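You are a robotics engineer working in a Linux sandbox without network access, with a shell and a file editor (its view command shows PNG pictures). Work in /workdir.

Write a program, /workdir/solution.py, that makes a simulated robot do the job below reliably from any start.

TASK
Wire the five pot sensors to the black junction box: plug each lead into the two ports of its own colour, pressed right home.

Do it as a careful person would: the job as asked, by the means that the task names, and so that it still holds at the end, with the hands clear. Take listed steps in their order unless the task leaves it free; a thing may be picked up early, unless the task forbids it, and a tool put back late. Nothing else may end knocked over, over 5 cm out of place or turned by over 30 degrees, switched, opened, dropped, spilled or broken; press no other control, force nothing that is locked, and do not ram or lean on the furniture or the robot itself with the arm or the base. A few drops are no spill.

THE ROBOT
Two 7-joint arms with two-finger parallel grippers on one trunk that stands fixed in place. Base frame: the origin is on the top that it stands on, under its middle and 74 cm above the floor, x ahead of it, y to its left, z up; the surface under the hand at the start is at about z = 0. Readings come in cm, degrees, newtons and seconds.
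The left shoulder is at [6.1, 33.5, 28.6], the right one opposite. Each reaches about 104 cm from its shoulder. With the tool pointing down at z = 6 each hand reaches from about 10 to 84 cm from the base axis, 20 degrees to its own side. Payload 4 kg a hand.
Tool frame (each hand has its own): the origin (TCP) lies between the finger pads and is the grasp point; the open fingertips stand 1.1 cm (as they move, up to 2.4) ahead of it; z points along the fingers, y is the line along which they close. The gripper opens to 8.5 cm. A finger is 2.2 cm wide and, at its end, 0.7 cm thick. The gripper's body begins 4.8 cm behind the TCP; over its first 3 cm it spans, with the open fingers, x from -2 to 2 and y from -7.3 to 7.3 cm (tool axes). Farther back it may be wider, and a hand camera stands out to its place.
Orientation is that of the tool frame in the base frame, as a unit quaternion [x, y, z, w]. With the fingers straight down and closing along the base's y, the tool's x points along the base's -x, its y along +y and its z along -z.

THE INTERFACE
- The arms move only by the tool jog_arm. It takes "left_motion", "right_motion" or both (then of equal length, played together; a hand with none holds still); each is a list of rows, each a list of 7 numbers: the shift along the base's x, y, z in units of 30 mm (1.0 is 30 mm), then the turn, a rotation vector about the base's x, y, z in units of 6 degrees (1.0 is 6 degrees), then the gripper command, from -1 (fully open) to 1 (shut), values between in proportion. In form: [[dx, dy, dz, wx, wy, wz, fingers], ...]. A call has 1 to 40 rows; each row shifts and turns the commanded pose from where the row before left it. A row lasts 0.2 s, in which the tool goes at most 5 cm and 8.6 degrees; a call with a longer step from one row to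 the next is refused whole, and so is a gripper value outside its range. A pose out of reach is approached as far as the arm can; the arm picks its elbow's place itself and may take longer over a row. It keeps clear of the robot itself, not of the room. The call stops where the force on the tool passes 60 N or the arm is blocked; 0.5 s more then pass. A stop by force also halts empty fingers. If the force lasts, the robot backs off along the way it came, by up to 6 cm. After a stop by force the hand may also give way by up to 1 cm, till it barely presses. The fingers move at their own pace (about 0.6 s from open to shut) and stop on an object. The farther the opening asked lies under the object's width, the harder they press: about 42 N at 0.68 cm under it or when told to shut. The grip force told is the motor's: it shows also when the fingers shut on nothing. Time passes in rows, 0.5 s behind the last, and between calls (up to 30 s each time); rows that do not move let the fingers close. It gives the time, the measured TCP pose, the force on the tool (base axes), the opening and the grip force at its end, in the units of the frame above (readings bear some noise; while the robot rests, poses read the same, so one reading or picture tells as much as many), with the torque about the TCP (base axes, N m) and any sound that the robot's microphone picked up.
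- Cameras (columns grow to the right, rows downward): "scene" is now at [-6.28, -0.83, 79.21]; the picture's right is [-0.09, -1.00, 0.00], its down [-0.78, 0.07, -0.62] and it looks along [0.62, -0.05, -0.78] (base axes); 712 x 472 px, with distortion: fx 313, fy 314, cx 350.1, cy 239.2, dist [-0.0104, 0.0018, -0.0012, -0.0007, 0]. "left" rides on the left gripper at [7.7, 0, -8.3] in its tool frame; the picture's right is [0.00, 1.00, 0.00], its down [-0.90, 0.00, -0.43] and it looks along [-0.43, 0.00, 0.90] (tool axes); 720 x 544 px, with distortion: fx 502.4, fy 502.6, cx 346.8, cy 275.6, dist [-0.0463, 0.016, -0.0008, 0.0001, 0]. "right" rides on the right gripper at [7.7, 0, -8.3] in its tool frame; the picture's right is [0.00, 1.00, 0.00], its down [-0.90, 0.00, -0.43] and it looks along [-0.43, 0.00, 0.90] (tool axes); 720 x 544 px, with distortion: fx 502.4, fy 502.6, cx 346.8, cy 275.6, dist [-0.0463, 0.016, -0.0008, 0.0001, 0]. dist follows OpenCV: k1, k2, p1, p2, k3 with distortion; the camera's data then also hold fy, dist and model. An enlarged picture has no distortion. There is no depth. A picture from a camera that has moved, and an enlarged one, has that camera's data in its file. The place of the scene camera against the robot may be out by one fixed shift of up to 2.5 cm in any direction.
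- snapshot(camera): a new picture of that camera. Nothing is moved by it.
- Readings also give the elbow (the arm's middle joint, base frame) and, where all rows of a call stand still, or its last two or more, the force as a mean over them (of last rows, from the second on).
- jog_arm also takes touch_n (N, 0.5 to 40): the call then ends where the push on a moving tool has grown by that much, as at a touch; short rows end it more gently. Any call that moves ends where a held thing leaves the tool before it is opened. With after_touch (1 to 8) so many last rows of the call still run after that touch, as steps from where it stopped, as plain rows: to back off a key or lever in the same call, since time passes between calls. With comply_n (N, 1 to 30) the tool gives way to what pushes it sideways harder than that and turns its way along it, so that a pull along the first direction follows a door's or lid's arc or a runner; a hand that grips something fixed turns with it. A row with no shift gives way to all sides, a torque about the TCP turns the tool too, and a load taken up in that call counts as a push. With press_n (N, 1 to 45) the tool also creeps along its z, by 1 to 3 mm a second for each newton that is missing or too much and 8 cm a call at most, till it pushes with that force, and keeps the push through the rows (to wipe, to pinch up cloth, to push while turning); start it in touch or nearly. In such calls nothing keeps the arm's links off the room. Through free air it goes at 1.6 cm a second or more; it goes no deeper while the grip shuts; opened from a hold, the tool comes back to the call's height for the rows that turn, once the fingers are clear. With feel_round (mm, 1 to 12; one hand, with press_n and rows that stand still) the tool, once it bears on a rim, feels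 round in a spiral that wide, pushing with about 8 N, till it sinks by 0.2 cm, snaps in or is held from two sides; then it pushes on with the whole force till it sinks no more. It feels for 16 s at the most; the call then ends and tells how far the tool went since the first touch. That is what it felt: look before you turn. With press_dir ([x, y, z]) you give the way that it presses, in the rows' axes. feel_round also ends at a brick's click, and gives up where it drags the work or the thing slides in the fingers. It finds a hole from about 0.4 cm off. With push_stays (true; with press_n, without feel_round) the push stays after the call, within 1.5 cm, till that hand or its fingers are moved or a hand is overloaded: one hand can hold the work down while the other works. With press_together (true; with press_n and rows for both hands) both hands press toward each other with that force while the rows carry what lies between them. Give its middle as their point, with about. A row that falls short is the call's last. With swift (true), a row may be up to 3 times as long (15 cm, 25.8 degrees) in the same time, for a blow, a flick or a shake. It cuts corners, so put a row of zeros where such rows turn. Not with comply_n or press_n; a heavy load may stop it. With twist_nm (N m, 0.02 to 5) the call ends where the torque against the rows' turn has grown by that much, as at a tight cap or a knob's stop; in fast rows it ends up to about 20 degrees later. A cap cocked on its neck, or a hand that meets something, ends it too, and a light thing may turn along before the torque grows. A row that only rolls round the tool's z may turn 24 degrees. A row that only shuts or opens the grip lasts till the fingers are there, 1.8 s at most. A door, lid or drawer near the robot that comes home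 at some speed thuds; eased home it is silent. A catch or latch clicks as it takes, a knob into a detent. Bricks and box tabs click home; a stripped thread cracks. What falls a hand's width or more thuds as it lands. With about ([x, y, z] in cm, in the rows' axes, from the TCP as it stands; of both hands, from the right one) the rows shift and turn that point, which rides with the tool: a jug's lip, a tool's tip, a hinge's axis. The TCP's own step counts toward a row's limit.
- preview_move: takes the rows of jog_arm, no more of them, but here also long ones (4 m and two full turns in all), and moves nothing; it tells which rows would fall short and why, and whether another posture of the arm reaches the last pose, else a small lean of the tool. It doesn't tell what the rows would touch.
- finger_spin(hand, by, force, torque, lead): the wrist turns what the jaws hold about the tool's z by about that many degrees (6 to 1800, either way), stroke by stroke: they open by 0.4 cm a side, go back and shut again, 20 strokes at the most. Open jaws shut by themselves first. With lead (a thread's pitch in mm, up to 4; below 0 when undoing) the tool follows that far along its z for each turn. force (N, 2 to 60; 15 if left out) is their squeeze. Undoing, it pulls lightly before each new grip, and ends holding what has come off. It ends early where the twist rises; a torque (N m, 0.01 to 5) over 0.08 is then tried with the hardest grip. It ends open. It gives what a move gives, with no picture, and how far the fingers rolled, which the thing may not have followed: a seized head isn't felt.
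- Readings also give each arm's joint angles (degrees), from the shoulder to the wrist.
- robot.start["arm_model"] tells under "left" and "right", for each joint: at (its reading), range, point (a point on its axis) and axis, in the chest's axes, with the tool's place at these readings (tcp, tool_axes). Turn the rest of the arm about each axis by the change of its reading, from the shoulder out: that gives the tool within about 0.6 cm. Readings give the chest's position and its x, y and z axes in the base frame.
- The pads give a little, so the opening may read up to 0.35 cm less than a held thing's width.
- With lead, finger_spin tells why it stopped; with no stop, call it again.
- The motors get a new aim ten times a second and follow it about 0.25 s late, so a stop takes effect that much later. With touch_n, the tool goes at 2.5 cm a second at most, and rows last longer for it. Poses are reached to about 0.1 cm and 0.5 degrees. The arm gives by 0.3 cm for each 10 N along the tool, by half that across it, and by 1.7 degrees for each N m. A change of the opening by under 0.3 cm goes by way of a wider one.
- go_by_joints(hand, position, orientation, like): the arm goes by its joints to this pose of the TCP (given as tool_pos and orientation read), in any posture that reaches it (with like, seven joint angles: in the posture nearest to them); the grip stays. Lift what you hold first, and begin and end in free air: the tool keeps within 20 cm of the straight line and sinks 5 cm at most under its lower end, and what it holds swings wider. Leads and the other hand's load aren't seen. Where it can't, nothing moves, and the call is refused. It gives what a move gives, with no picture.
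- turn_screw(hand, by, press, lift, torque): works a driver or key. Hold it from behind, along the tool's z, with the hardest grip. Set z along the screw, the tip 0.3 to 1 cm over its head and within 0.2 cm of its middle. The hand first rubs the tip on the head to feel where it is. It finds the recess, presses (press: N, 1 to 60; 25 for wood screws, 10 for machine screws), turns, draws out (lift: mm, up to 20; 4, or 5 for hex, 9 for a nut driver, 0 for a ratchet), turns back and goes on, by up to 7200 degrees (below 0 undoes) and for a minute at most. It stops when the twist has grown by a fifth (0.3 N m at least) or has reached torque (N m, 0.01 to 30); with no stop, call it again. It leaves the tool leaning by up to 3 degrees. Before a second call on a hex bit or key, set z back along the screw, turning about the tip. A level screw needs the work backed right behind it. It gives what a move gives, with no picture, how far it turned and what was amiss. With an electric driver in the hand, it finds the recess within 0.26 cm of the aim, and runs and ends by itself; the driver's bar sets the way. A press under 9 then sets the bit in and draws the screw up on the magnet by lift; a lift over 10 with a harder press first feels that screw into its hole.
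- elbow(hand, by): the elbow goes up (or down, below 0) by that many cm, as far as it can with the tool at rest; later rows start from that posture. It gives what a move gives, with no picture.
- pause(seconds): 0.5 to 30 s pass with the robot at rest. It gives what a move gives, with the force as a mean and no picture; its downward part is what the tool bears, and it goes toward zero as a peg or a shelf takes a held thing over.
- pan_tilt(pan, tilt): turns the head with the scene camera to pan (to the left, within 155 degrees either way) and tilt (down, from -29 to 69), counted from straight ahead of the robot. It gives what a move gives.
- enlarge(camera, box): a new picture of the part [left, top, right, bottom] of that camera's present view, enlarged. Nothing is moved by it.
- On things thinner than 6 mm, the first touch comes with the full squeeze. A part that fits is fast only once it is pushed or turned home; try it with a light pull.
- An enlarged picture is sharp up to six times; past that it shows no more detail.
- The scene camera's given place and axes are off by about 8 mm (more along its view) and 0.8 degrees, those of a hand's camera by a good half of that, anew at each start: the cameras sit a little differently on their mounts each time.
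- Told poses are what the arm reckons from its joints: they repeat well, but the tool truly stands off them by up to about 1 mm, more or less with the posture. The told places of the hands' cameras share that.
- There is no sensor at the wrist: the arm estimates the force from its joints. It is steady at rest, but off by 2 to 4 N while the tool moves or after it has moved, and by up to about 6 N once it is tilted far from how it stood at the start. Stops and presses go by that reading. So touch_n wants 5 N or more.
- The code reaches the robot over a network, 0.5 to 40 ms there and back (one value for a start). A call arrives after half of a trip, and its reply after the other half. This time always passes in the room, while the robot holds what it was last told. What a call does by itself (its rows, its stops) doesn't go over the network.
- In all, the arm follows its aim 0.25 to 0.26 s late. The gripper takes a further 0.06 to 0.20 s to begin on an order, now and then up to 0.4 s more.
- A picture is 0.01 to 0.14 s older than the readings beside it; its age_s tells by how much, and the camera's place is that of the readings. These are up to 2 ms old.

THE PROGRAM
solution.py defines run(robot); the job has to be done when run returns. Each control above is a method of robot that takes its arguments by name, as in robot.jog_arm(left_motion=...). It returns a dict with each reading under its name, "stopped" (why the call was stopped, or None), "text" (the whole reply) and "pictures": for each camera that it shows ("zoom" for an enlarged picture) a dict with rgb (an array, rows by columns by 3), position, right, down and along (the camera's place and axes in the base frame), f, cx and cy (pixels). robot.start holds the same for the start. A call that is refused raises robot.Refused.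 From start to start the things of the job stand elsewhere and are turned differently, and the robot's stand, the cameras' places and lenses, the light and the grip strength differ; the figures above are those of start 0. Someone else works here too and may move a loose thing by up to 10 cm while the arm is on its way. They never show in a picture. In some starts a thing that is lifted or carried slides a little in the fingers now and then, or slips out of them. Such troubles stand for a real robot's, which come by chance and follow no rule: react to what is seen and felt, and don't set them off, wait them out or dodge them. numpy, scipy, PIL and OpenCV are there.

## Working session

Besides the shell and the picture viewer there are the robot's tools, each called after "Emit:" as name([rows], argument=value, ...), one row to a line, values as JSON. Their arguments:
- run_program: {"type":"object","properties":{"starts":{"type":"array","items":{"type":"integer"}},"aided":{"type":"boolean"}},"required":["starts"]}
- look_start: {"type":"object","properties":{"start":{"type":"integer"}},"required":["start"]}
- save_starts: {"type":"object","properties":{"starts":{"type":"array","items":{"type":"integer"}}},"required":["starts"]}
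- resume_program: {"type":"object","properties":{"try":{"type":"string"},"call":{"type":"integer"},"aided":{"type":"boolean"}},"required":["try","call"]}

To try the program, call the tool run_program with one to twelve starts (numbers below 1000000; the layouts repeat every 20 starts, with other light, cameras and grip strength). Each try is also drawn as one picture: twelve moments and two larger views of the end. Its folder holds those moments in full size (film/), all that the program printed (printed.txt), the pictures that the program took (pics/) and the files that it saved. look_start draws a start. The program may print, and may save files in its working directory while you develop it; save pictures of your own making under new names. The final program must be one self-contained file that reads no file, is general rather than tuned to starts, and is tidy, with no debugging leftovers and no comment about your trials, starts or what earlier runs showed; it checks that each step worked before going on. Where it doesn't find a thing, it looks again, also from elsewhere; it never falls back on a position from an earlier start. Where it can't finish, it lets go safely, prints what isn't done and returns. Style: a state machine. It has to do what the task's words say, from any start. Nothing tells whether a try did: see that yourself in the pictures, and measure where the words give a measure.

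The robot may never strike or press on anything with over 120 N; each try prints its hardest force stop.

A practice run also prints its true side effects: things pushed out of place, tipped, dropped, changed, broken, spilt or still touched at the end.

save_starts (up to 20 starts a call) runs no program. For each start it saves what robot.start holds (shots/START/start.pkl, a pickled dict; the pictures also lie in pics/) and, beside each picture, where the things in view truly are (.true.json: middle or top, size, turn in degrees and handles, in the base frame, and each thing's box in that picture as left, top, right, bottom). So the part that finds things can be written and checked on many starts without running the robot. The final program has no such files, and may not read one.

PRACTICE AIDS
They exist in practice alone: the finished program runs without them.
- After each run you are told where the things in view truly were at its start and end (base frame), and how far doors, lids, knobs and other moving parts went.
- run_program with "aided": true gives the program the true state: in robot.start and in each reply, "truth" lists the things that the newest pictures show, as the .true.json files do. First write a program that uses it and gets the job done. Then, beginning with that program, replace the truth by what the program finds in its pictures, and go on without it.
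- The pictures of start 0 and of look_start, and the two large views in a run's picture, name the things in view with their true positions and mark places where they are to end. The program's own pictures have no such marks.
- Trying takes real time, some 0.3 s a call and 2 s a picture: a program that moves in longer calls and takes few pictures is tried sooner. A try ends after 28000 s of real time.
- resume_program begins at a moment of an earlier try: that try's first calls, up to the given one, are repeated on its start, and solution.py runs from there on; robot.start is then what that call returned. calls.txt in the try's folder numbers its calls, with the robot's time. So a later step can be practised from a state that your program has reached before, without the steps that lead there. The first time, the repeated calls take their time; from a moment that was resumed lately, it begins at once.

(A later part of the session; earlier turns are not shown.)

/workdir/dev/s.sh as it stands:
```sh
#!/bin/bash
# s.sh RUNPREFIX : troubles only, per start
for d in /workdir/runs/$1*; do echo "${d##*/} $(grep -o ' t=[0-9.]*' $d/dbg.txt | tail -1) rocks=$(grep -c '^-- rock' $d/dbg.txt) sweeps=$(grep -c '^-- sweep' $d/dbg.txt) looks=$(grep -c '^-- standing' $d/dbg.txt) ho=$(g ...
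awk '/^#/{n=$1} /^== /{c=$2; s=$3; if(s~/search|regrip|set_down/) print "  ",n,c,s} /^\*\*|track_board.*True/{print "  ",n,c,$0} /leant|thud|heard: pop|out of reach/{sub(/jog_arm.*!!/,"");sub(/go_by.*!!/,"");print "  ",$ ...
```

Emit:
run_program(starts=[201,203,204,205,206,207,209,210,212,213,214,215])

```text
start 201: the program ran to its end; ended at 880 s after 428 calls; force stops 0; side effects: none; picture: runs/026_start201/film.png
truly, at the start (base frame, cm): red lead middle [65.8, 36.0, 0.3]; red plug middle [57.8, 28.3, 0.7], turned 126.0 degrees; red plug middle [55.6, 31.6, 0.7], turned 126.0 degrees; yellow lead middle [69.3, -32.6, 0.2]; yellow plug middle [61.0, -40.0, 0.7], turned 118.0 degrees; yellow plug middle [58.9, -36.6, 0.7], turned 120.0 degrees; green lead middle [35.6, -60.2, 0.3]; green plug middle [36.7, -49.2, 0.7], turned -15.0 degrees; green plug middle [40.5, -50.3, 0.7], turned -15.0 degrees; blue lead middle [56.5, -51.9, 0.3]; blue plug middle [48.2, -59.2, 0.7], turned 123.0 degrees; blue plug middle [46.2, -55.8, 0.7], turned 123.0 degrees; white lead middle [47.9, 39.8, 0.3]; white plug middle [38.1, 34.8, 0.7], turned 108.0 degrees; white plug middle [36.9, 38.6, 0.7], turned 108.0 degrees; sensor bar middle [50.5, -4.9, 2.7], turned 72.0 degrees
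truly, at the end (base frame, cm): red lead middle [48.1, -13.4, 6.9]; red plug middle [55.7, -11.5, 5.1], turned -76.0 degrees; red plug middle [44.8, -16.6, 5.3], turned -34.0 degrees; yellow lead middle [56.0, -11.9, 9.2]; yellow plug middle [46.8, -10.4, 5.3], turned 24.0 degrees; yellow plug middle [58.6, -2.8, 5.2], turned -118.0 degrees; green lead middle [50.7, -9.9, 6.8]; green plug middle [54.3, -15.9, 5.1], turned -123.0 degrees; green plug middle [48.8, -4.3, 5.3], turned -64.0 degrees; blue lead middle [53.7, -0.8, 9.1]; blue plug middle [60.0, 1.6, 5.1], turned -113.0 degrees; blue plug middle [50.7, 1.8, 5.4], turned -40.0 degrees; white lead middle [51.2, -2.6, 11.2]; white plug middle [52.8, 7.8, 5.3], turned -24.0 degrees; white plug middle [57.2, -7.1, 5.1], turned -126.0 degrees; sensor bar middle [50.5, -4.9, 2.7], turned 72.0 degrees
All ten plugs are pressed home.

start 203: the program ran to its end; ended at 890 s after 433 calls; force stops 0; side effects: none; picture: runs/026_start203/film.png
truly, at the start (base frame, cm): red lead middle [48.9, 36.0, 0.3]; red plug middle [37.8, 34.8, 0.7], turned 87.0 degrees; red plug middle [38.1, 38.8, 0.7], turned 88.0 degrees; yellow lead middle [61.2, -30.2, 0.3]; yellow plug middle [52.8, -37.3, 0.7], turned 122.0 degrees; yellow plug middle [50.8, -33.9, 0.7], turned 125.0 degrees; green lead middle [46.1, -35.3, 0.3]; green plug middle [50.9, -25.7, 0.7], turned -29.0 degrees; green plug middle [54.3, -27.7, 0.7], turned -28.0 degrees; blue lead middle [64.2, -52.5, 0.3]; blue plug middle [53.2, -51.4, 0.7], turned 76.0 degrees; blue plug middle [54.3, -47.5, 0.7], turned 76.0 degrees; white lead middle [57.8, 40.5, 0.3]; white plug middle [47.3, 43.9, 0.7], turned 63.0 degrees; white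 plug middle [49.2, 47.4, 0.7], turned 63.0 degrees; sensor bar middle [52.7, 5.2, 2.7], turned 82.0 degrees
truly, at the end (base frame, cm): red lead middle [57.8, -8.7, 11.2]; red plug middle [49.1, -7.2, 5.3], turned -27.0 degrees; red plug middle [59.0, -0.3, 5.1], turned -120.0 degrees; yellow lead middle [53.3, 6.0, 14.0]; yellow plug middle [60.3, 8.8, 5.1], turned -123.0 degrees; yellow plug middle [50.0, -0.8, 5.3], turned -11.0 degrees; green lead middle [51.3, -4.2, 7.1]; green plug middle [50.9, 5.5, 5.3], turned 1.0 degrees; green plug middle [58.3, -4.9, 5.1], turned -120.0 degrees; blue lead middle [54.8, 17.5, 8.1]; blue plug middle [61.0, 13.3, 5.1], turned -112.0 degrees; blue plug middle [51.8, 11.8, 5.3], turned -28.0 degrees; white lead middle [56.4, 12.5, 15.1]; white plug middle [52.7, 18.2, 5.5], turned -16.0 degrees; white plug middle [59.6, 4.3, 5.2], turned -123.0 degrees; sensor bar middle [52.7, 5.2, 2.7], turned 82.0 degrees
All ten plugs are pressed home.

start 204: the program ran to its end; ended at 946 s after 462 calls; force stops 0; side effects: none; picture: runs/026_start204/film.png
truly, at the start (base frame, cm): red lead middle [49.0, 42.4, 0.3]; red plug middle [38.0, 41.3, 0.7], turned 88.0 degrees; red plug middle [38.2, 45.3, 0.7], turned 88.0 degrees; yellow lead middle [66.7, -29.7, 0.3]; yellow plug middle [56.3, -33.7, 0.7], turned 102.0 degrees; yellow plug middle [55.6, -29.8, 0.7], turned 102.0 degrees; green lead middle [39.2, -31.5, 0.3]; green plug middle [39.4, -20.4, 0.7], turned -10.0 degrees; green plug middle [43.3, -21.2, 0.7], turned -10.0 degrees; blue lead middle [70.9, -49.5, 0.3]; blue plug middle [60.0, -48.0, 0.7], turned 74.0 degrees; blue plug middle [61.2, -44.2, 0.7], turned 74.0 degrees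; white lead middle [51.9, 62.7, 0.3]; white plug middle [41.9, 57.9, 0.7], turned 107.0 degrees; white plug middle [40.9, 61.8, 0.7], turned 107.0 degrees; sensor bar middle [52.5, 12.8, 2.7], turned 91.0 degrees
truly, at the end (base frame, cm): red lead middle [60.3, 0.1, 10.6]; red plug middle [50.9, 0.0, 5.3], turned -19.0 degrees; red plug middle [59.6, 8.3, 5.1], turned -126.0 degrees; yellow lead middle [57.8, 7.3, 11.0]; yellow plug middle [50.7, 6.4, 5.4], turned 38.0 degrees; yellow plug middle [59.5, 17.5, 5.1], turned -115.0 degrees; green lead middle [58.6, 11.4, 7.5]; green plug middle [59.6, 3.7, 5.1], turned -121.0 degrees; green plug middle [50.7, 12.8, 5.3], turned -20.0 degrees; blue lead middle [51.5, 23.0, 7.7]; blue plug middle [59.4, 22.1, 5.1], turned -122.0 degrees; blue plug middle [50.7, 19.2, 5.3], turned -20.0 degrees; white lead middle [55.8, 21.7, 6.6]; white plug middle [59.5, 12.9, 5.1], turned -79.0 degrees; white plug middle [50.5, 25.6, 5.3], turned 2.0 degrees
All ten plugs are pressed home.

start 205: the program ran to its end; ended at 874 s after 420 calls; force stops 0; side effects: none; picture: runs/026_start205/film.png
truly, at the start (base frame, cm): red lead middle [73.6, 47.9, 0.2]; red plug middle [63.2, 44.0, 0.7], turned 99.0 degrees; red plug middle [62.5, 47.9, 0.7], turned 100.0 degrees; yellow lead middle [64.5, -25.6, 0.3]; yellow plug middle [56.7, -33.4, 0.7], turned 127.0 degrees; yellow plug middle [54.4, -30.2, 0.7], turned 127.0 degrees; green lead middle [36.6, -29.1, 0.3]; green plug middle [33.2, -18.5, 0.7], turned 9.0 degrees; green plug middle [37.2, -18.1, 0.7], turned 8.0 degrees; blue lead middle [64.3, -48.0, 0.3]; blue plug middle [53.3, -46.2, 0.7], turned 72.0 degrees; blue plug middle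 [54.7, -42.5, 0.7], turned 72.0 degrees; white lead middle [55.9, 63.4, 0.3]; white plug middle [44.9, 62.9, 0.7], turned 84.0 degrees; white plug middle [45.4, 66.9, 0.7], turned 83.0 degrees; sensor bar middle [50.2, 10.1, 2.7], turned 99.0 degrees
truly, at the end (base frame, cm): red lead middle [50.6, 4.0, 6.1]; red plug middle [57.9, 6.7, 5.1], turned -67.0 degrees; red plug middle [50.4, -2.8, 5.3], turned -6.0 degrees; yellow lead middle [48.6, 11.2, 8.0]; yellow plug middle [56.5, 15.7, 5.1], turned -114.0 degrees; yellow plug middle [49.4, 3.6, 5.4], turned -12.0 degrees; green lead middle [56.2, 9.3, 6.8]; green plug middle [58.5, 2.1, 5.1], turned -113.0 degrees; green plug middle [48.5, 9.9, 5.3], turned -26.0 degrees; blue lead middle [47.4, 21.0, 9.8]; blue plug middle [55.8, 20.3, 5.1], turned -116.0 degrees; blue plug middle [47.5, 16.2, 5.3], turned 7.0 degrees; white lead middle [52.3, 19.4, 6.5]; white plug middle [57.2, 11.2, 5.1], turned -72.0 degrees; white plug middle [46.5, 22.5, 5.3], turned 8.0 degrees
All ten plugs are pressed home.

start 206: the program ran to its end; ended at 991 s after 488 calls; force stops 0; side effects: none; picture: runs/026_start206/film.png
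truly, at the start (base frame, cm): red lead middle [74.2, 34.1, 0.2]; red plug middle [64.3, 29.1, 0.7], turned 103.0 degrees; red plug middle [63.2, 33.0, 0.7], turned 104.0 degrees; yellow lead middle [64.4, -47.4, 0.4]; yellow plug middle [54.4, -42.6, 0.7], turned 15.0 degrees; yellow plug middle [56.7, -39.4, 0.7], turned 58.0 degrees; green lead middle [37.9, -38.3, 0.3]; green plug middle [35.3, -27.5, 0.7], turned 5.0 degrees; green plug middle [39.2, -27.3, 0.7], turned 5.0 degrees; blue lead middle [60.8, -53.0, 0.3]; blue plug middle [50.1, -55.9, 0.7], turned 97.0 degrees; blue plug middle [49.8, -51.9, 0.7], turned 97.0 degrees; white lead middle [55.9, 47.6, 0.3]; white plug middle [44.9, 47.1, 0.7], turned 84.0 degrees; white plug middle [45.4, 51.0, 0.7], turned 84.0 degrees; sensor bar middle [53.4, -0.9, 2.7], turned 95.0 degrees
truly, at the end (base frame, cm): red lead middle [54.8, -10.2, 6.5]; red plug middle [60.8, -4.8, 5.1], turned -65.0 degrees; red plug middle [52.8, -13.8, 5.3], turned -25.0 degrees; yellow lead middle [52.1, -0.3, 7.8]; yellow plug middle [59.9, 4.4, 5.1], turned -116.0 degrees; yellow plug middle [52.2, -7.4, 5.3], turned -53.0 degrees; green lead middle [59.5, -2.2, 7.6]; green plug middle [61.2, -9.4, 5.1], turned -108.0 degrees; green plug middle [51.6, -1.0, 5.3], turned -27.0 degrees; blue lead middle [51.4, 9.0, 7.9]; blue plug middle [59.5, 8.9, 5.2], turned -116.0 degrees; blue plug middle [51.0, 5.3, 5.3], turned -32.0 degrees; white lead middle [56.0, 8.2, 6.6]; white plug middle [60.4, -0.2, 5.1], turned -73.0 degrees; white plug middle [50.4, 11.7, 5.4], turned 5.0 degrees; sensor bar middle [53.4, -0.9, 2.7], turned 95.0 degrees
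All ten plugs are pressed home.

start 207: the program ran to its end; ended at 1014 s after 512 calls; force stops 0; side effects: none; picture: runs/026_start207/film.png
truly, at the start (base frame, cm): red lead middle [51.2, 49.7, 0.3]; red plug middle [43.9, 41.4, 0.7], turned 130.0 degrees; red plug middle [41.4, 44.6, 0.7], turned 132.0 degrees; yellow lead middle [66.2, -28.8, 0.3]; yellow plug middle [55.8, -32.4, 0.7], turned 100.0 degrees; yellow plug middle [55.2, -28.5, 0.7], turned 101.0 degrees; green lead middle [40.1, -44.7, 0.3]; green plug middle [39.8, -33.7, 0.7], turned -8.0 degrees; green plug middle [43.8, -34.3, 0.7], turned -8.0 degrees; blue lead middle [66.6, -39.1, 0.3]; blue plug middle [55.5, -40.2, 0.7], turned 87.0 degrees; blue plug middle [55.9, -36.2, 0.7], turned 87.0 degrees; white lead middle [56.4, 59.0, 0.3]; white plug middle [47.7, 52.2, 0.7], turned 125.0 degrees; white plug middle [45.9, 55.6, 0.7], turned 120.0 degrees; sensor bar middle [53.1, 10.0, 2.7], turned 97.0 degrees
truly, at the end (base frame, cm): red lead middle [53.3, 3.9, 6.1]; red plug middle [60.6, 6.3, 5.1], turned -73.0 degrees; red plug middle [52.8, -2.9, 5.3], turned -5.0 degrees; yellow lead middle [60.8, 5.9, 9.0]; yellow plug middle [52.1, 3.5, 5.3], turned 25.0 degrees; yellow plug middle [59.4, 15.4, 5.1], turned -109.0 degrees; green lead middle [59.3, 9.1, 7.4]; green plug middle [61.1, 1.7, 5.1], turned -126.0 degrees; green plug middle [51.3, 9.8, 5.3], turned -29.0 degrees; blue lead middle [50.9, 20.1, 7.6]; blue plug middle [58.9, 20.0, 5.1], turned -116.0 degrees; blue plug middle [50.5, 16.2, 5.3], turned -15.0 degrees; white lead middle [55.4, 19.3, 6.6]; white plug middle [60.0, 10.9, 5.1], turned -72.0 degrees; white plug middle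 [49.8, 22.6, 5.4], turned 9.0 degrees
All ten plugs are pressed home.

start 209: the program ran to its end; ended at 876 s after 427 calls; force stops 0; side effects: none; picture: runs/026_start209/film.png
truly, at the start (base frame, cm): red lead middle [66.9, 48.5, 0.3]; red plug middle [58.7, 41.0, 0.7], turned 124.0 degrees; red plug middle [56.6, 44.4, 0.7], turned 125.0 degrees; yellow lead middle [55.9, -33.3, 0.3]; yellow plug middle [46.1, -38.4, 0.7], turned 108.0 degrees; yellow plug middle [44.9, -34.5, 0.7], turned 109.0 degrees; green lead middle [37.6, -47.6, 0.3]; green plug middle [35.2, -36.7, 0.7], turned 4.0 degrees; green plug middle [39.2, -36.6, 0.7], turned 3.0 degrees; blue lead middle [62.0, -46.4, 0.3]; blue plug middle [51.8, -50.8, 0.7], turned 105.0 degrees; blue plug middle [50.9, -46.9, 0.7], turned 105.0 degrees; white lead middle [46.2, 45.7, 0.3]; white plug middle [35.4, 43.0, 0.7], turned 95.0 degrees; white plug middle [35.2, 47.0, 0.7], turned 95.0 degrees; sensor bar middle [50.1, 2.5, 2.7], turned 74.0 degrees
truly, at the end (base frame, cm): red lead middle [48.1, -3.3, 6.1]; red plug middle [55.6, -3.8, 5.1], turned -78.0 degrees; red plug middle [44.9, -9.3, 5.3], turned -13.0 degrees; yellow lead middle [56.0, -4.1, 9.3]; yellow plug middle [46.6, -3.1, 5.3], turned 18.0 degrees; yellow plug middle [58.1, 5.1, 5.1], turned -113.0 degrees; green lead middle [52.7, -0.5, 6.7]; green plug middle [54.3, -8.2, 5.1], turned -122.0 degrees; green plug middle [48.3, 3.0, 5.4], turned -37.0 degrees; blue lead middle [51.9, 6.8, 7.7]; blue plug middle [59.3, 9.5, 5.1], turned -122.0 degrees; blue plug middle [50.2, 9.2, 5.3], turned -49.0 degrees; white lead middle [50.6, 4.9, 10.5]; white plug middle [51.9, 15.3, 5.3],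 turned -18.0 degrees; white plug middle [56.9, 0.7, 5.2], turned -129.0 degrees; sensor bar middle [50.1, 2.5, 2.7], turned 74.0 degrees
All ten plugs are pressed home.

start 210: the program ran to its end; ended at 926 s after 440 calls; force stops 0; side effects: none; picture: runs/026_start210/film.png
truly, at the start (base frame, cm): red lead middle [71.3, 51.9, 0.3]; red plug middle [62.7, 44.9, 0.7], turned 121.0 degrees; red plug middle [60.8, 48.4, 0.7], turned 121.0 degrees; yellow lead middle [62.6, -38.6, 0.5]; yellow plug middle [51.7, -36.9, 0.7], turned 73.0 degrees; yellow plug middle [52.6, -34.1, 0.7], turned 68.0 degrees; green lead middle [27.9, -40.3, 0.3]; green plug middle [26.9, -29.2, 0.7], turned -3.0 degrees; green plug middle [30.8, -29.6, 0.7], turned -3.0 degrees; blue lead middle [66.3, -37.6, 0.4]; blue plug middle [59.2, -46.3, 0.7], turned 42.0 degrees; blue plug middle [56.8, -43.2, 0.7], turned 41.0 degrees; white lead middle [50.6, 63.6, 0.3]; white plug middle [40.2, 59.7, 0.7], turned 102.0 degrees; white plug middle [39.5, 63.6, 0.7], turned 102.0 degrees; sensor bar middle [51.2, 11.3, 2.7], turned 98.0 degrees
truly, at the end (base frame, cm): red lead middle [51.7, 5.1, 6.0]; red plug middle [58.8, 7.8, 5.1], turned -59.0 degrees; red plug middle [51.2, -1.6, 5.4], turned -3.0 degrees; yellow lead middle [49.7, 12.5, 8.0]; yellow plug middle [57.5, 16.9, 5.1], turned -116.0 degrees; yellow plug middle [50.3, 4.8, 5.3], turned -23.0 degrees; green lead middle [57.5, 10.4, 7.5]; green plug middle [59.4, 3.2, 5.1], turned -118.0 degrees; green plug middle [49.4, 11.1, 5.3], turned -34.0 degrees; blue lead middle [49.6, 19.8, 6.3]; blue plug middle [48.5, 17.4, 5.3], turned 139.0 degrees; blue plug middle [56.8, 21.4, 5.1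], turned 63.0 degrees; white lead middle [53.3, 20.6, 6.6]; white plug middle [58.1, 12.3, 5.1], turned -73.0 degrees; white plug middle [47.5, 23.7, 5.4], turned 9.0 degrees
All ten plugs are pressed home.

start 212: the program ran to its end; ended at 902 s after 439 calls; force stops 0; side effects: none; picture: runs/026_start212/film.png
truly, at the start (base frame, cm): red lead middle [49.0, 37.4, 0.5]; red plug middle [40.7, 30.3, 0.7], turned 120.0 degrees; red plug middle [38.7, 33.3, 0.7], turned 128.0 degrees; yellow lead middle [72.7, -49.4, 0.2]; yellow plug middle [61.7, -50.4, 0.7], turned 87.0 degrees; yellow plug middle [62.0, -46.4, 0.7], turned 86.0 degrees; green lead middle [36.4, -48.0, 0.3]; green plug middle [35.1, -37.1, 0.7], turned -2.0 degrees; green plug middle [39.1, -37.3, 0.7], turned -2.0 degrees; blue lead middle [65.7, -53.6, 0.3]; blue plug middle [55.1, -55.1, 0.7], turned 99.0 degrees; blue plug middle [54.6, -51.1, 0.7], turned 100.0 degrees; white lead middle [48.4, 42.0, 0.5]; white plug middle [38.4, 46.9, 0.7], turned 48.0 degrees; white plug middle [40.8, 50.0, 0.7], turned 51.0 degrees; sensor bar middle [49.8, -3.2, 2.7], turned 86.0 degrees
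truly, at the end (base frame, cm): red lead middle [49.5, -12.5, 6.4]; red plug middle [56.5, -8.3, 5.1], turned -74.0 degrees; red plug middle [47.1, -15.8, 5.3], turned -30.0 degrees; yellow lead middle [48.8, -2.2, 7.8]; yellow plug middle [57.2, 0.9, 5.1], turned -117.0 degrees; yellow plug middle [47.5, -9.4, 5.3], turned -54.0 degrees; green lead middle [55.5, -5.2, 6.9]; green plug middle [56.1, -12.9, 5.1], turned -132.0 degrees; green plug middle [48.0, -3.0, 5.3], turned -31.0 degrees; blue lead middle [52.0, 9.8, 9.4]; blue plug middle [57.5, 5.4, 5.1], turned -146.0 degrees; blue plug middle [48.6, 3.4, 5.3], turned -18.0 degrees; white lead middle [56.5, 6.6, 6.9]; white plug middle [49.0, 9.7, 5.3], turned -93.0 degrees; white plug middle [56.8, -3.7, 5.1], turned -41.0 degrees; sensor bar middle [49.8, -3.2, 2.7], turned 86.0 degrees
All ten plugs are pressed home.

start 213: the program ran to its end; ended at 855 s after 419 calls; force stops 0; side effects: none; picture: runs/026_start213/film.png
truly, at the start (base frame, cm): red lead middle [67.1, 46.1, 0.3]; red plug middle [58.0, 39.8, 0.7], turned 117.0 degrees; red plug middle [56.4, 43.4, 0.7], turned 117.0 degrees; yellow lead middle [67.5, -38.4, 0.3]; yellow plug middle [58.5, -44.9, 0.7], turned 117.0 degrees; yellow plug middle [56.8, -41.3, 0.7], turned 117.0 degrees; green lead middle [44.7, -52.7, 0.3]; green plug middle [42.6, -41.9, 0.7], turned 6.0 degrees; green plug middle [46.6, -41.6, 0.7], turned 7.0 degrees; blue lead middle [59.5, -57.6, 0.3]; blue plug middle [48.6, -55.7, 0.7], turned 72.0 degrees; blue plug middle [50.0, -52.0, 0.7], turned 72.0 degrees; white lead middle [49.5, 51.4, 0.3]; white plug middle [38.5, 49.5, 0.7], turned 91.0 degrees; white plug middle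 [38.6, 53.5, 0.7], turned 91.0 degrees; sensor bar middle [53.3, 0.5, 2.7], turned 77.0 degrees
truly, at the end (base frame, cm): red lead middle [57.9, -13.6, 11.1]; red plug middle [48.7, -11.6, 5.4], turned -30.0 degrees; red plug middle [59.1, -5.5, 5.1], turned -129.0 degrees; yellow lead middle [57.4, -6.3, 10.6]; yellow plug middle [50.1, -5.3, 5.3], turned 24.0 degrees; yellow plug middle [61.1, 3.4, 5.1], turned -109.0 degrees; green lead middle [51.8, -9.2, 7.4]; green plug middle [51.5, 0.9, 5.4], turned 28.0 degrees; green plug middle [58.0, -10.0, 5.1], turned -108.0 degrees; blue lead middle [54.6, 11.4, 8.9]; blue plug middle [62.1, 7.9, 5.1], turned -112.0 degrees; blue plug middle [52.9, 7.2, 5.3], turned -14.0 degrees; white lead middle [57.3, 8.5, 7.4]; white plug middle [60.1, -1.0, 5.1], turned -72.0 degrees; white plug middle [54.4, 13.4, 5.3], turned -14.0 degrees; sensor bar middle [53.3, 0.5, 2.7], turned 77.0 degrees
All ten plugs are pressed home.

start 214: the program ran to its end; ended at 899 s after 434 calls; force stops 0; side effects: none; picture: runs/026_start214/film.png
truly, at the start (base frame, cm): red lead middle [53.4, 57.1, 0.3]; red plug middle [42.3, 57.8, 0.7], turned 78.0 degrees; red plug middle [43.3, 61.7, 0.7], turned 78.0 degrees; yellow lead middle [73.8, -36.3, 0.5]; yellow plug middle [63.4, -32.8, 0.7], turned 51.0 degrees; yellow plug middle [64.5, -30.6, 0.7], turned -21.0 degrees; green lead middle [39.8, -30.0, 0.3]; green plug middle [39.4, -19.0, 0.7], turned -7.0 degrees; green plug middle [43.4, -19.6, 0.7], turned -7.0 degrees; blue lead middle [70.8, -35.3, 0.3]; blue plug middle [62.9, -43.1, 0.7], turned 123.0 degrees; blue plug middle [60.5, -39.5, 0.7], turned 123.0 degrees; white lead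 middle [71.5, 67.7, 0.3]; white plug middle [61.6, 62.6, 0.7], turned 109.0 degrees; white plug middle [60.5, 66.4, 0.7], turned 109.0 degrees; sensor bar middle [49.9, 13.1, 2.7], turned 103.0 degrees
truly, at the end (base frame, cm): red lead middle [59.8, 1.7, 9.5]; red plug middle [51.2, 0.2, 5.4], turned -18.0 degrees; red plug middle [57.8, 10.2, 5.1], turned -140.0 degrees; yellow lead middle [58.2, 9.6, 9.7]; yellow plug middle [49.7, 6.4, 5.4], turned -2.0 degrees; yellow plug middle [55.6, 19.2, 5.1], turned -108.0 degrees; green lead middle [53.6, 11.5, 6.8]; green plug middle [58.8, 5.8, 5.1], turned -108.0 degrees; green plug middle [48.1, 12.6, 5.4], turned -33.0 degrees; blue lead middle [46.6, 22.5, 7.9]; blue plug middle [54.6, 23.6, 5.1], turned -108.0 degrees; blue plug middle [46.6, 18.9, 5.3], turned -30.0 degrees; white lead middle [51.1, 22.3, 6.6]; white plug middle [56.7, 14.7, 5.1], turned -67.0 degrees; white plug middle [45.2, 25.1, 5.4], turned 12.0 degrees
All ten plugs are pressed home.

start 215: the program ran to its end; ended at 918 s after 450 calls; force stops 0; side effects: none; picture: runs/026_start215/film.png
truly, at the start (base frame, cm): red lead middle [67.9, 45.4, 0.4]; red plug middle [58.9, 37.8, 0.7], turned 126.0 degrees; red plug middle [58.0, 42.2, 0.7], turned 38.0 degrees; yellow lead middle [69.0, -42.2, 1.5]; yellow plug middle [57.9, -43.2, 0.7], turned -84.0 degrees; yellow plug middle [58.9, -38.7, 0.7], turned -103.0 degrees; green lead middle [28.5, -46.0, 0.3]; green plug middle [29.7, -35.0, 0.7], turned -15.0 degrees; green plug middle [33.5, -36.1, 0.7], turned -15.0 degrees; blue lead middle [59.6, -44.0, 0.3]; blue plug middle [48.6, -41.4, 0.7], turned 71.0 degrees; blue plug middle [50.6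, -38.0, 0.7], turned 70.0 degrees; white lead middle [58.2, 49.0, 1.4]; white plug middle [48.2, 53.0, 0.7], turned 63.0 degrees; white plug middle [49.8, 55.8, 0.7], turned 48.0 degrees; sensor bar middle [55.0, 3.7, 2.7], turned 91.0 degrees
truly, at the end (base frame, cm): red lead middle [55.4, -5.3, 6.6]; red plug middle [62.0, -0.8, 5.1], turned -62.0 degrees; red plug middle [53.4, -9.1, 5.4], turned -13.0 degrees; yellow lead middle [58.2, -0.3, 6.9]; yellow plug middle [61.9, 8.4, 5.1], turned -18.0 degrees; yellow plug middle [53.2, -2.7, 5.3], turned -104.0 degrees; green lead middle [58.5, 1.1, 6.8]; green plug middle [62.1, -5.4, 5.2], turned -113.0 degrees; green plug middle [53.2, 3.7, 5.3], turned -30.0 degrees; blue lead middle [53.6, 14.6, 8.7]; blue plug middle [61.9, 13.0, 5.1], turned -109.0 degrees; blue plug middle [53.1, 10.1, 5.3], turned 2.0 degrees; white lead middle [61.1, 13.9, 7.3]; white plug middle [62.0, 3.8, 5.1], turned 114.0 degrees; white plug middle [53.0, 16.5, 5.3], turned -175.0 degrees; sensor bar middle [55.0, 3.7, 2.7], turned 91.0 degrees
All ten plugs are pressed home.
```

```bash
cd /workdir; dev/s.sh 026
```

```text
026_start201  t=879.5 rocks=0 sweeps=10 looks=11 ho=10 | All ten plugs are pressed home.
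026_start203  t=890.3 rocks=0 sweeps=10 looks=12 ho=10 | All ten plugs are pressed home.
026_start204  t=945.6 rocks=5 sweeps=10 looks=11 ho=10 | All ten plugs are pressed home.
   #422 white regrip
   #440 white regrip
026_start205  t=874.3 rocks=0 sweeps=10 looks=10 ho=10 | All ten plugs are pressed home.
026_start206  t=990.6 rocks=1 sweeps=10 looks=10 ho=10 | All ten plugs are pressed home.
   #424 white regrip
   #452 white regrip
   #479 white regrip
026_start207  t=1013.5 rocks=4 sweeps=10 looks=12 ho=10 | All ten plugs are pressed home.
   #430 white regrip
   #438 white regrip
   #476 white regrip
   #503 white regrip
026_start209  t=876.5 rocks=0 sweeps=10 looks=12 ho=10 | All ten plugs are pressed home.
026_start210  t=926.1 rocks=0 sweeps=10 looks=11 ho=10 | All ten plugs are pressed home.
   #342 blue ** pick_up : a finger came down on something
026_start212  t=902.0 rocks=0 sweeps=10 looks=13 ho=10 | All ten plugs are pressed home.
026_start213  t=855.2 rocks=0 sweeps=10 looks=11 ho=10 | All ten plugs are pressed home.
026_start214  t=898.6 rocks=2 sweeps=10 looks=10 ho=10 | All ten plugs are pressed home.
026_start215  t=918.0 rocks=3 sweeps=10 looks=10 ho=10 | All ten plugs are pressed home.
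   #181 red regrip
```

```bash
cd /workdir/runs; for s in 203 204 206 207 215; do d=026_start$s; echo $d; awk '/^#/{n=$1} /^-- tip/{printf "tip%s ",$3} /^-- plug_lag/{gsub(/[\047\[\],]/,""); sub(/plug_lag/,""); if($6=="None"||$6=="inf"||$6>0.2||$6<-0.1) printf "%s %s:%s-%s=%s; ",n,substr($2,1,1),$4,$3,$6} /^== .*(regrip|inspect)/{printf "[%s %s] ",n,$3}' $d/dbg.txt | sed -E 's/tip-(0\.9|1\.0)[0-9] //g'; echo; done; ls 026_start203 | head -20; awk '/== white push_in/{n++} n==2' 026_start203/dbg.txt | cut -c1-200 | head -16
```

```text
026_start203
[#418 inspect] 
026_start204
tip-0.89 [#405 inspect] #415 r:white-left=0.22; #416 r:white-right=0.54; #422 l:white-right=None; [#422 regrip] #428 r:white-right=0.46; tip-0.63 #439 r:white-right=0.34; [#440 regrip] #446 r:white-right=0.28; [#447 inspect] #457 r:white-left=0.22; #458 r:white-right=0.30; 
026_start206
tip-0.75 tip-0.89 [#403 inspect] #407 r:blue-left=0.76; #409 r:green-left=None; #411 r:red-left=None; #413 r:white-left=0.62; #414 r:white-right=None; #422 l:red-left=None; #423 l:white-left=0.46; #424 l:white-right=None; [#424 regrip] [#432 inspect] #436 r:blue-left=0.76; #438 r:green-left=None; #440 r:red-left=None; #442 r:white-left=0.62; #451 l:red-left=None; #452 l:white-left=0.48; [#452 regrip] [#459 inspect] #463 r:blue-left=0.76; #465 r:green-left=None; #467 r:red-left=None; #469 r:white-left=0.60; #478 l:red-left=None; #479 l:white-left=0.48; [#479 regrip] 
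026_start207
[#411 inspect] #417 r:green-left=None; #421 r:white-left=0.72; #422 r:white-right=0.54; #429 l:white-left=0.34; #430 l:white-right=None; [#430 regrip] [#438 regrip] #444 r:white-right=0.44; tip-1.10 [#456 inspect] #460 r:blue-left=None; #462 r:green-left=None; #466 r:white-left=0.72; #468 r:yellow-left=None; #475 l:white-left=0.34; [#476 regrip] [#483 inspect] #487 r:blue-left=None; #489 r:green-left=None; #493 r:white-left=0.72; #495 r:yellow-left=None; #502 l:white-left=0.34; [#503 regrip] 
026_start215
#179 r:red-right=0.32; [#181 regrip] #187 r:red-right=0.26; [#431 inspect] #437 r:green-left=None; #440 r:red-right=0.22; 
cal.pkl
calls.txt
dbg.txt
film
film.png
log.pkl
pics
printed.txt
solution.py
states.pkl
== white push_in held={'right': 'Plug([0.59 0.   1.86],[ 0.57 -0.    0.82])'}
#250 enlarge 2.1s
-- line_up['right'] -> None TRUTH 
#251 jog_arm 2.9s t=519.2 R[52.27, 19.23, 9.01] F[1.9, -4.6, -0.1] w1.39/21.4 J[62, 57, 1, 65, 42, 53, 85]
#252 jog_arm 6.1s t=521.3 R[52.25, 19.3, 8.15] F[0.0, -4.8, -0.4] w1.39/21.8 J[63, 58, 1, 65, 42, 52, 84] !! stopped in row 8 (right hand): the force on the tool changed by as much as was asked; the c
#253 jog_arm 12.8s t=526.3 R[52.23, 18.16, 8.25] F[-0.7, -1.9, -1.3] w1.39/21.7 J[62, 57, 1, 68, 43, 51, 83]
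#254 jog_arm 1.8s t=527.0 R[52.12, 18.29, 8.24] F[-0.9, -3.4, -1.1] w1.39/21.8 J[62, 57, 1, 68, 43, 51, 83]
-- sweep_port['right'] -> -0.01 TRUTH 
#255 jog_arm 10.8s t=530.8 R[52.22, 18.24, 7.19] F[-0.6, -4.3, 1.2] w1.39/22.1 J[64, 58, 2, 68, 44, 50, 81] !! the right tool went since the first touch: [-0.07, 0.01, -0.68] | heard: snap | stopped i
-- tip -0.95
== white let_go held={'right': 'Plug([0.59 0.   1.86],[ 0.57 -0.    0.82])'}
#256 jog_arm 2.5s t=532.1 R[52.22, 18.24, 7.19] F[-0.8, -2.4, -0.4] w2.6/0.1 J[64, 58, 2, 68, 44, 50, 81]
#257 jog_arm 1.4s t=533.4 R[49.29, 18.7, 11.24] F[0.2, -2.9, -2.2] w2.6/0.0 J[66, 54, 1, 70, 43, 54, 81]
#258 enlarge 1.2s
-- plug_lag['right', 'right', 'white'] -> 0.04 TRUTH 
#259 jog_arm 7.8s t=542.7 R[42.31, 19.78, 22.64] F[0.7, -2.1, 0.6] w2.6/0.1 J[70, 44, -3, 67, 39, 68, 85]
```

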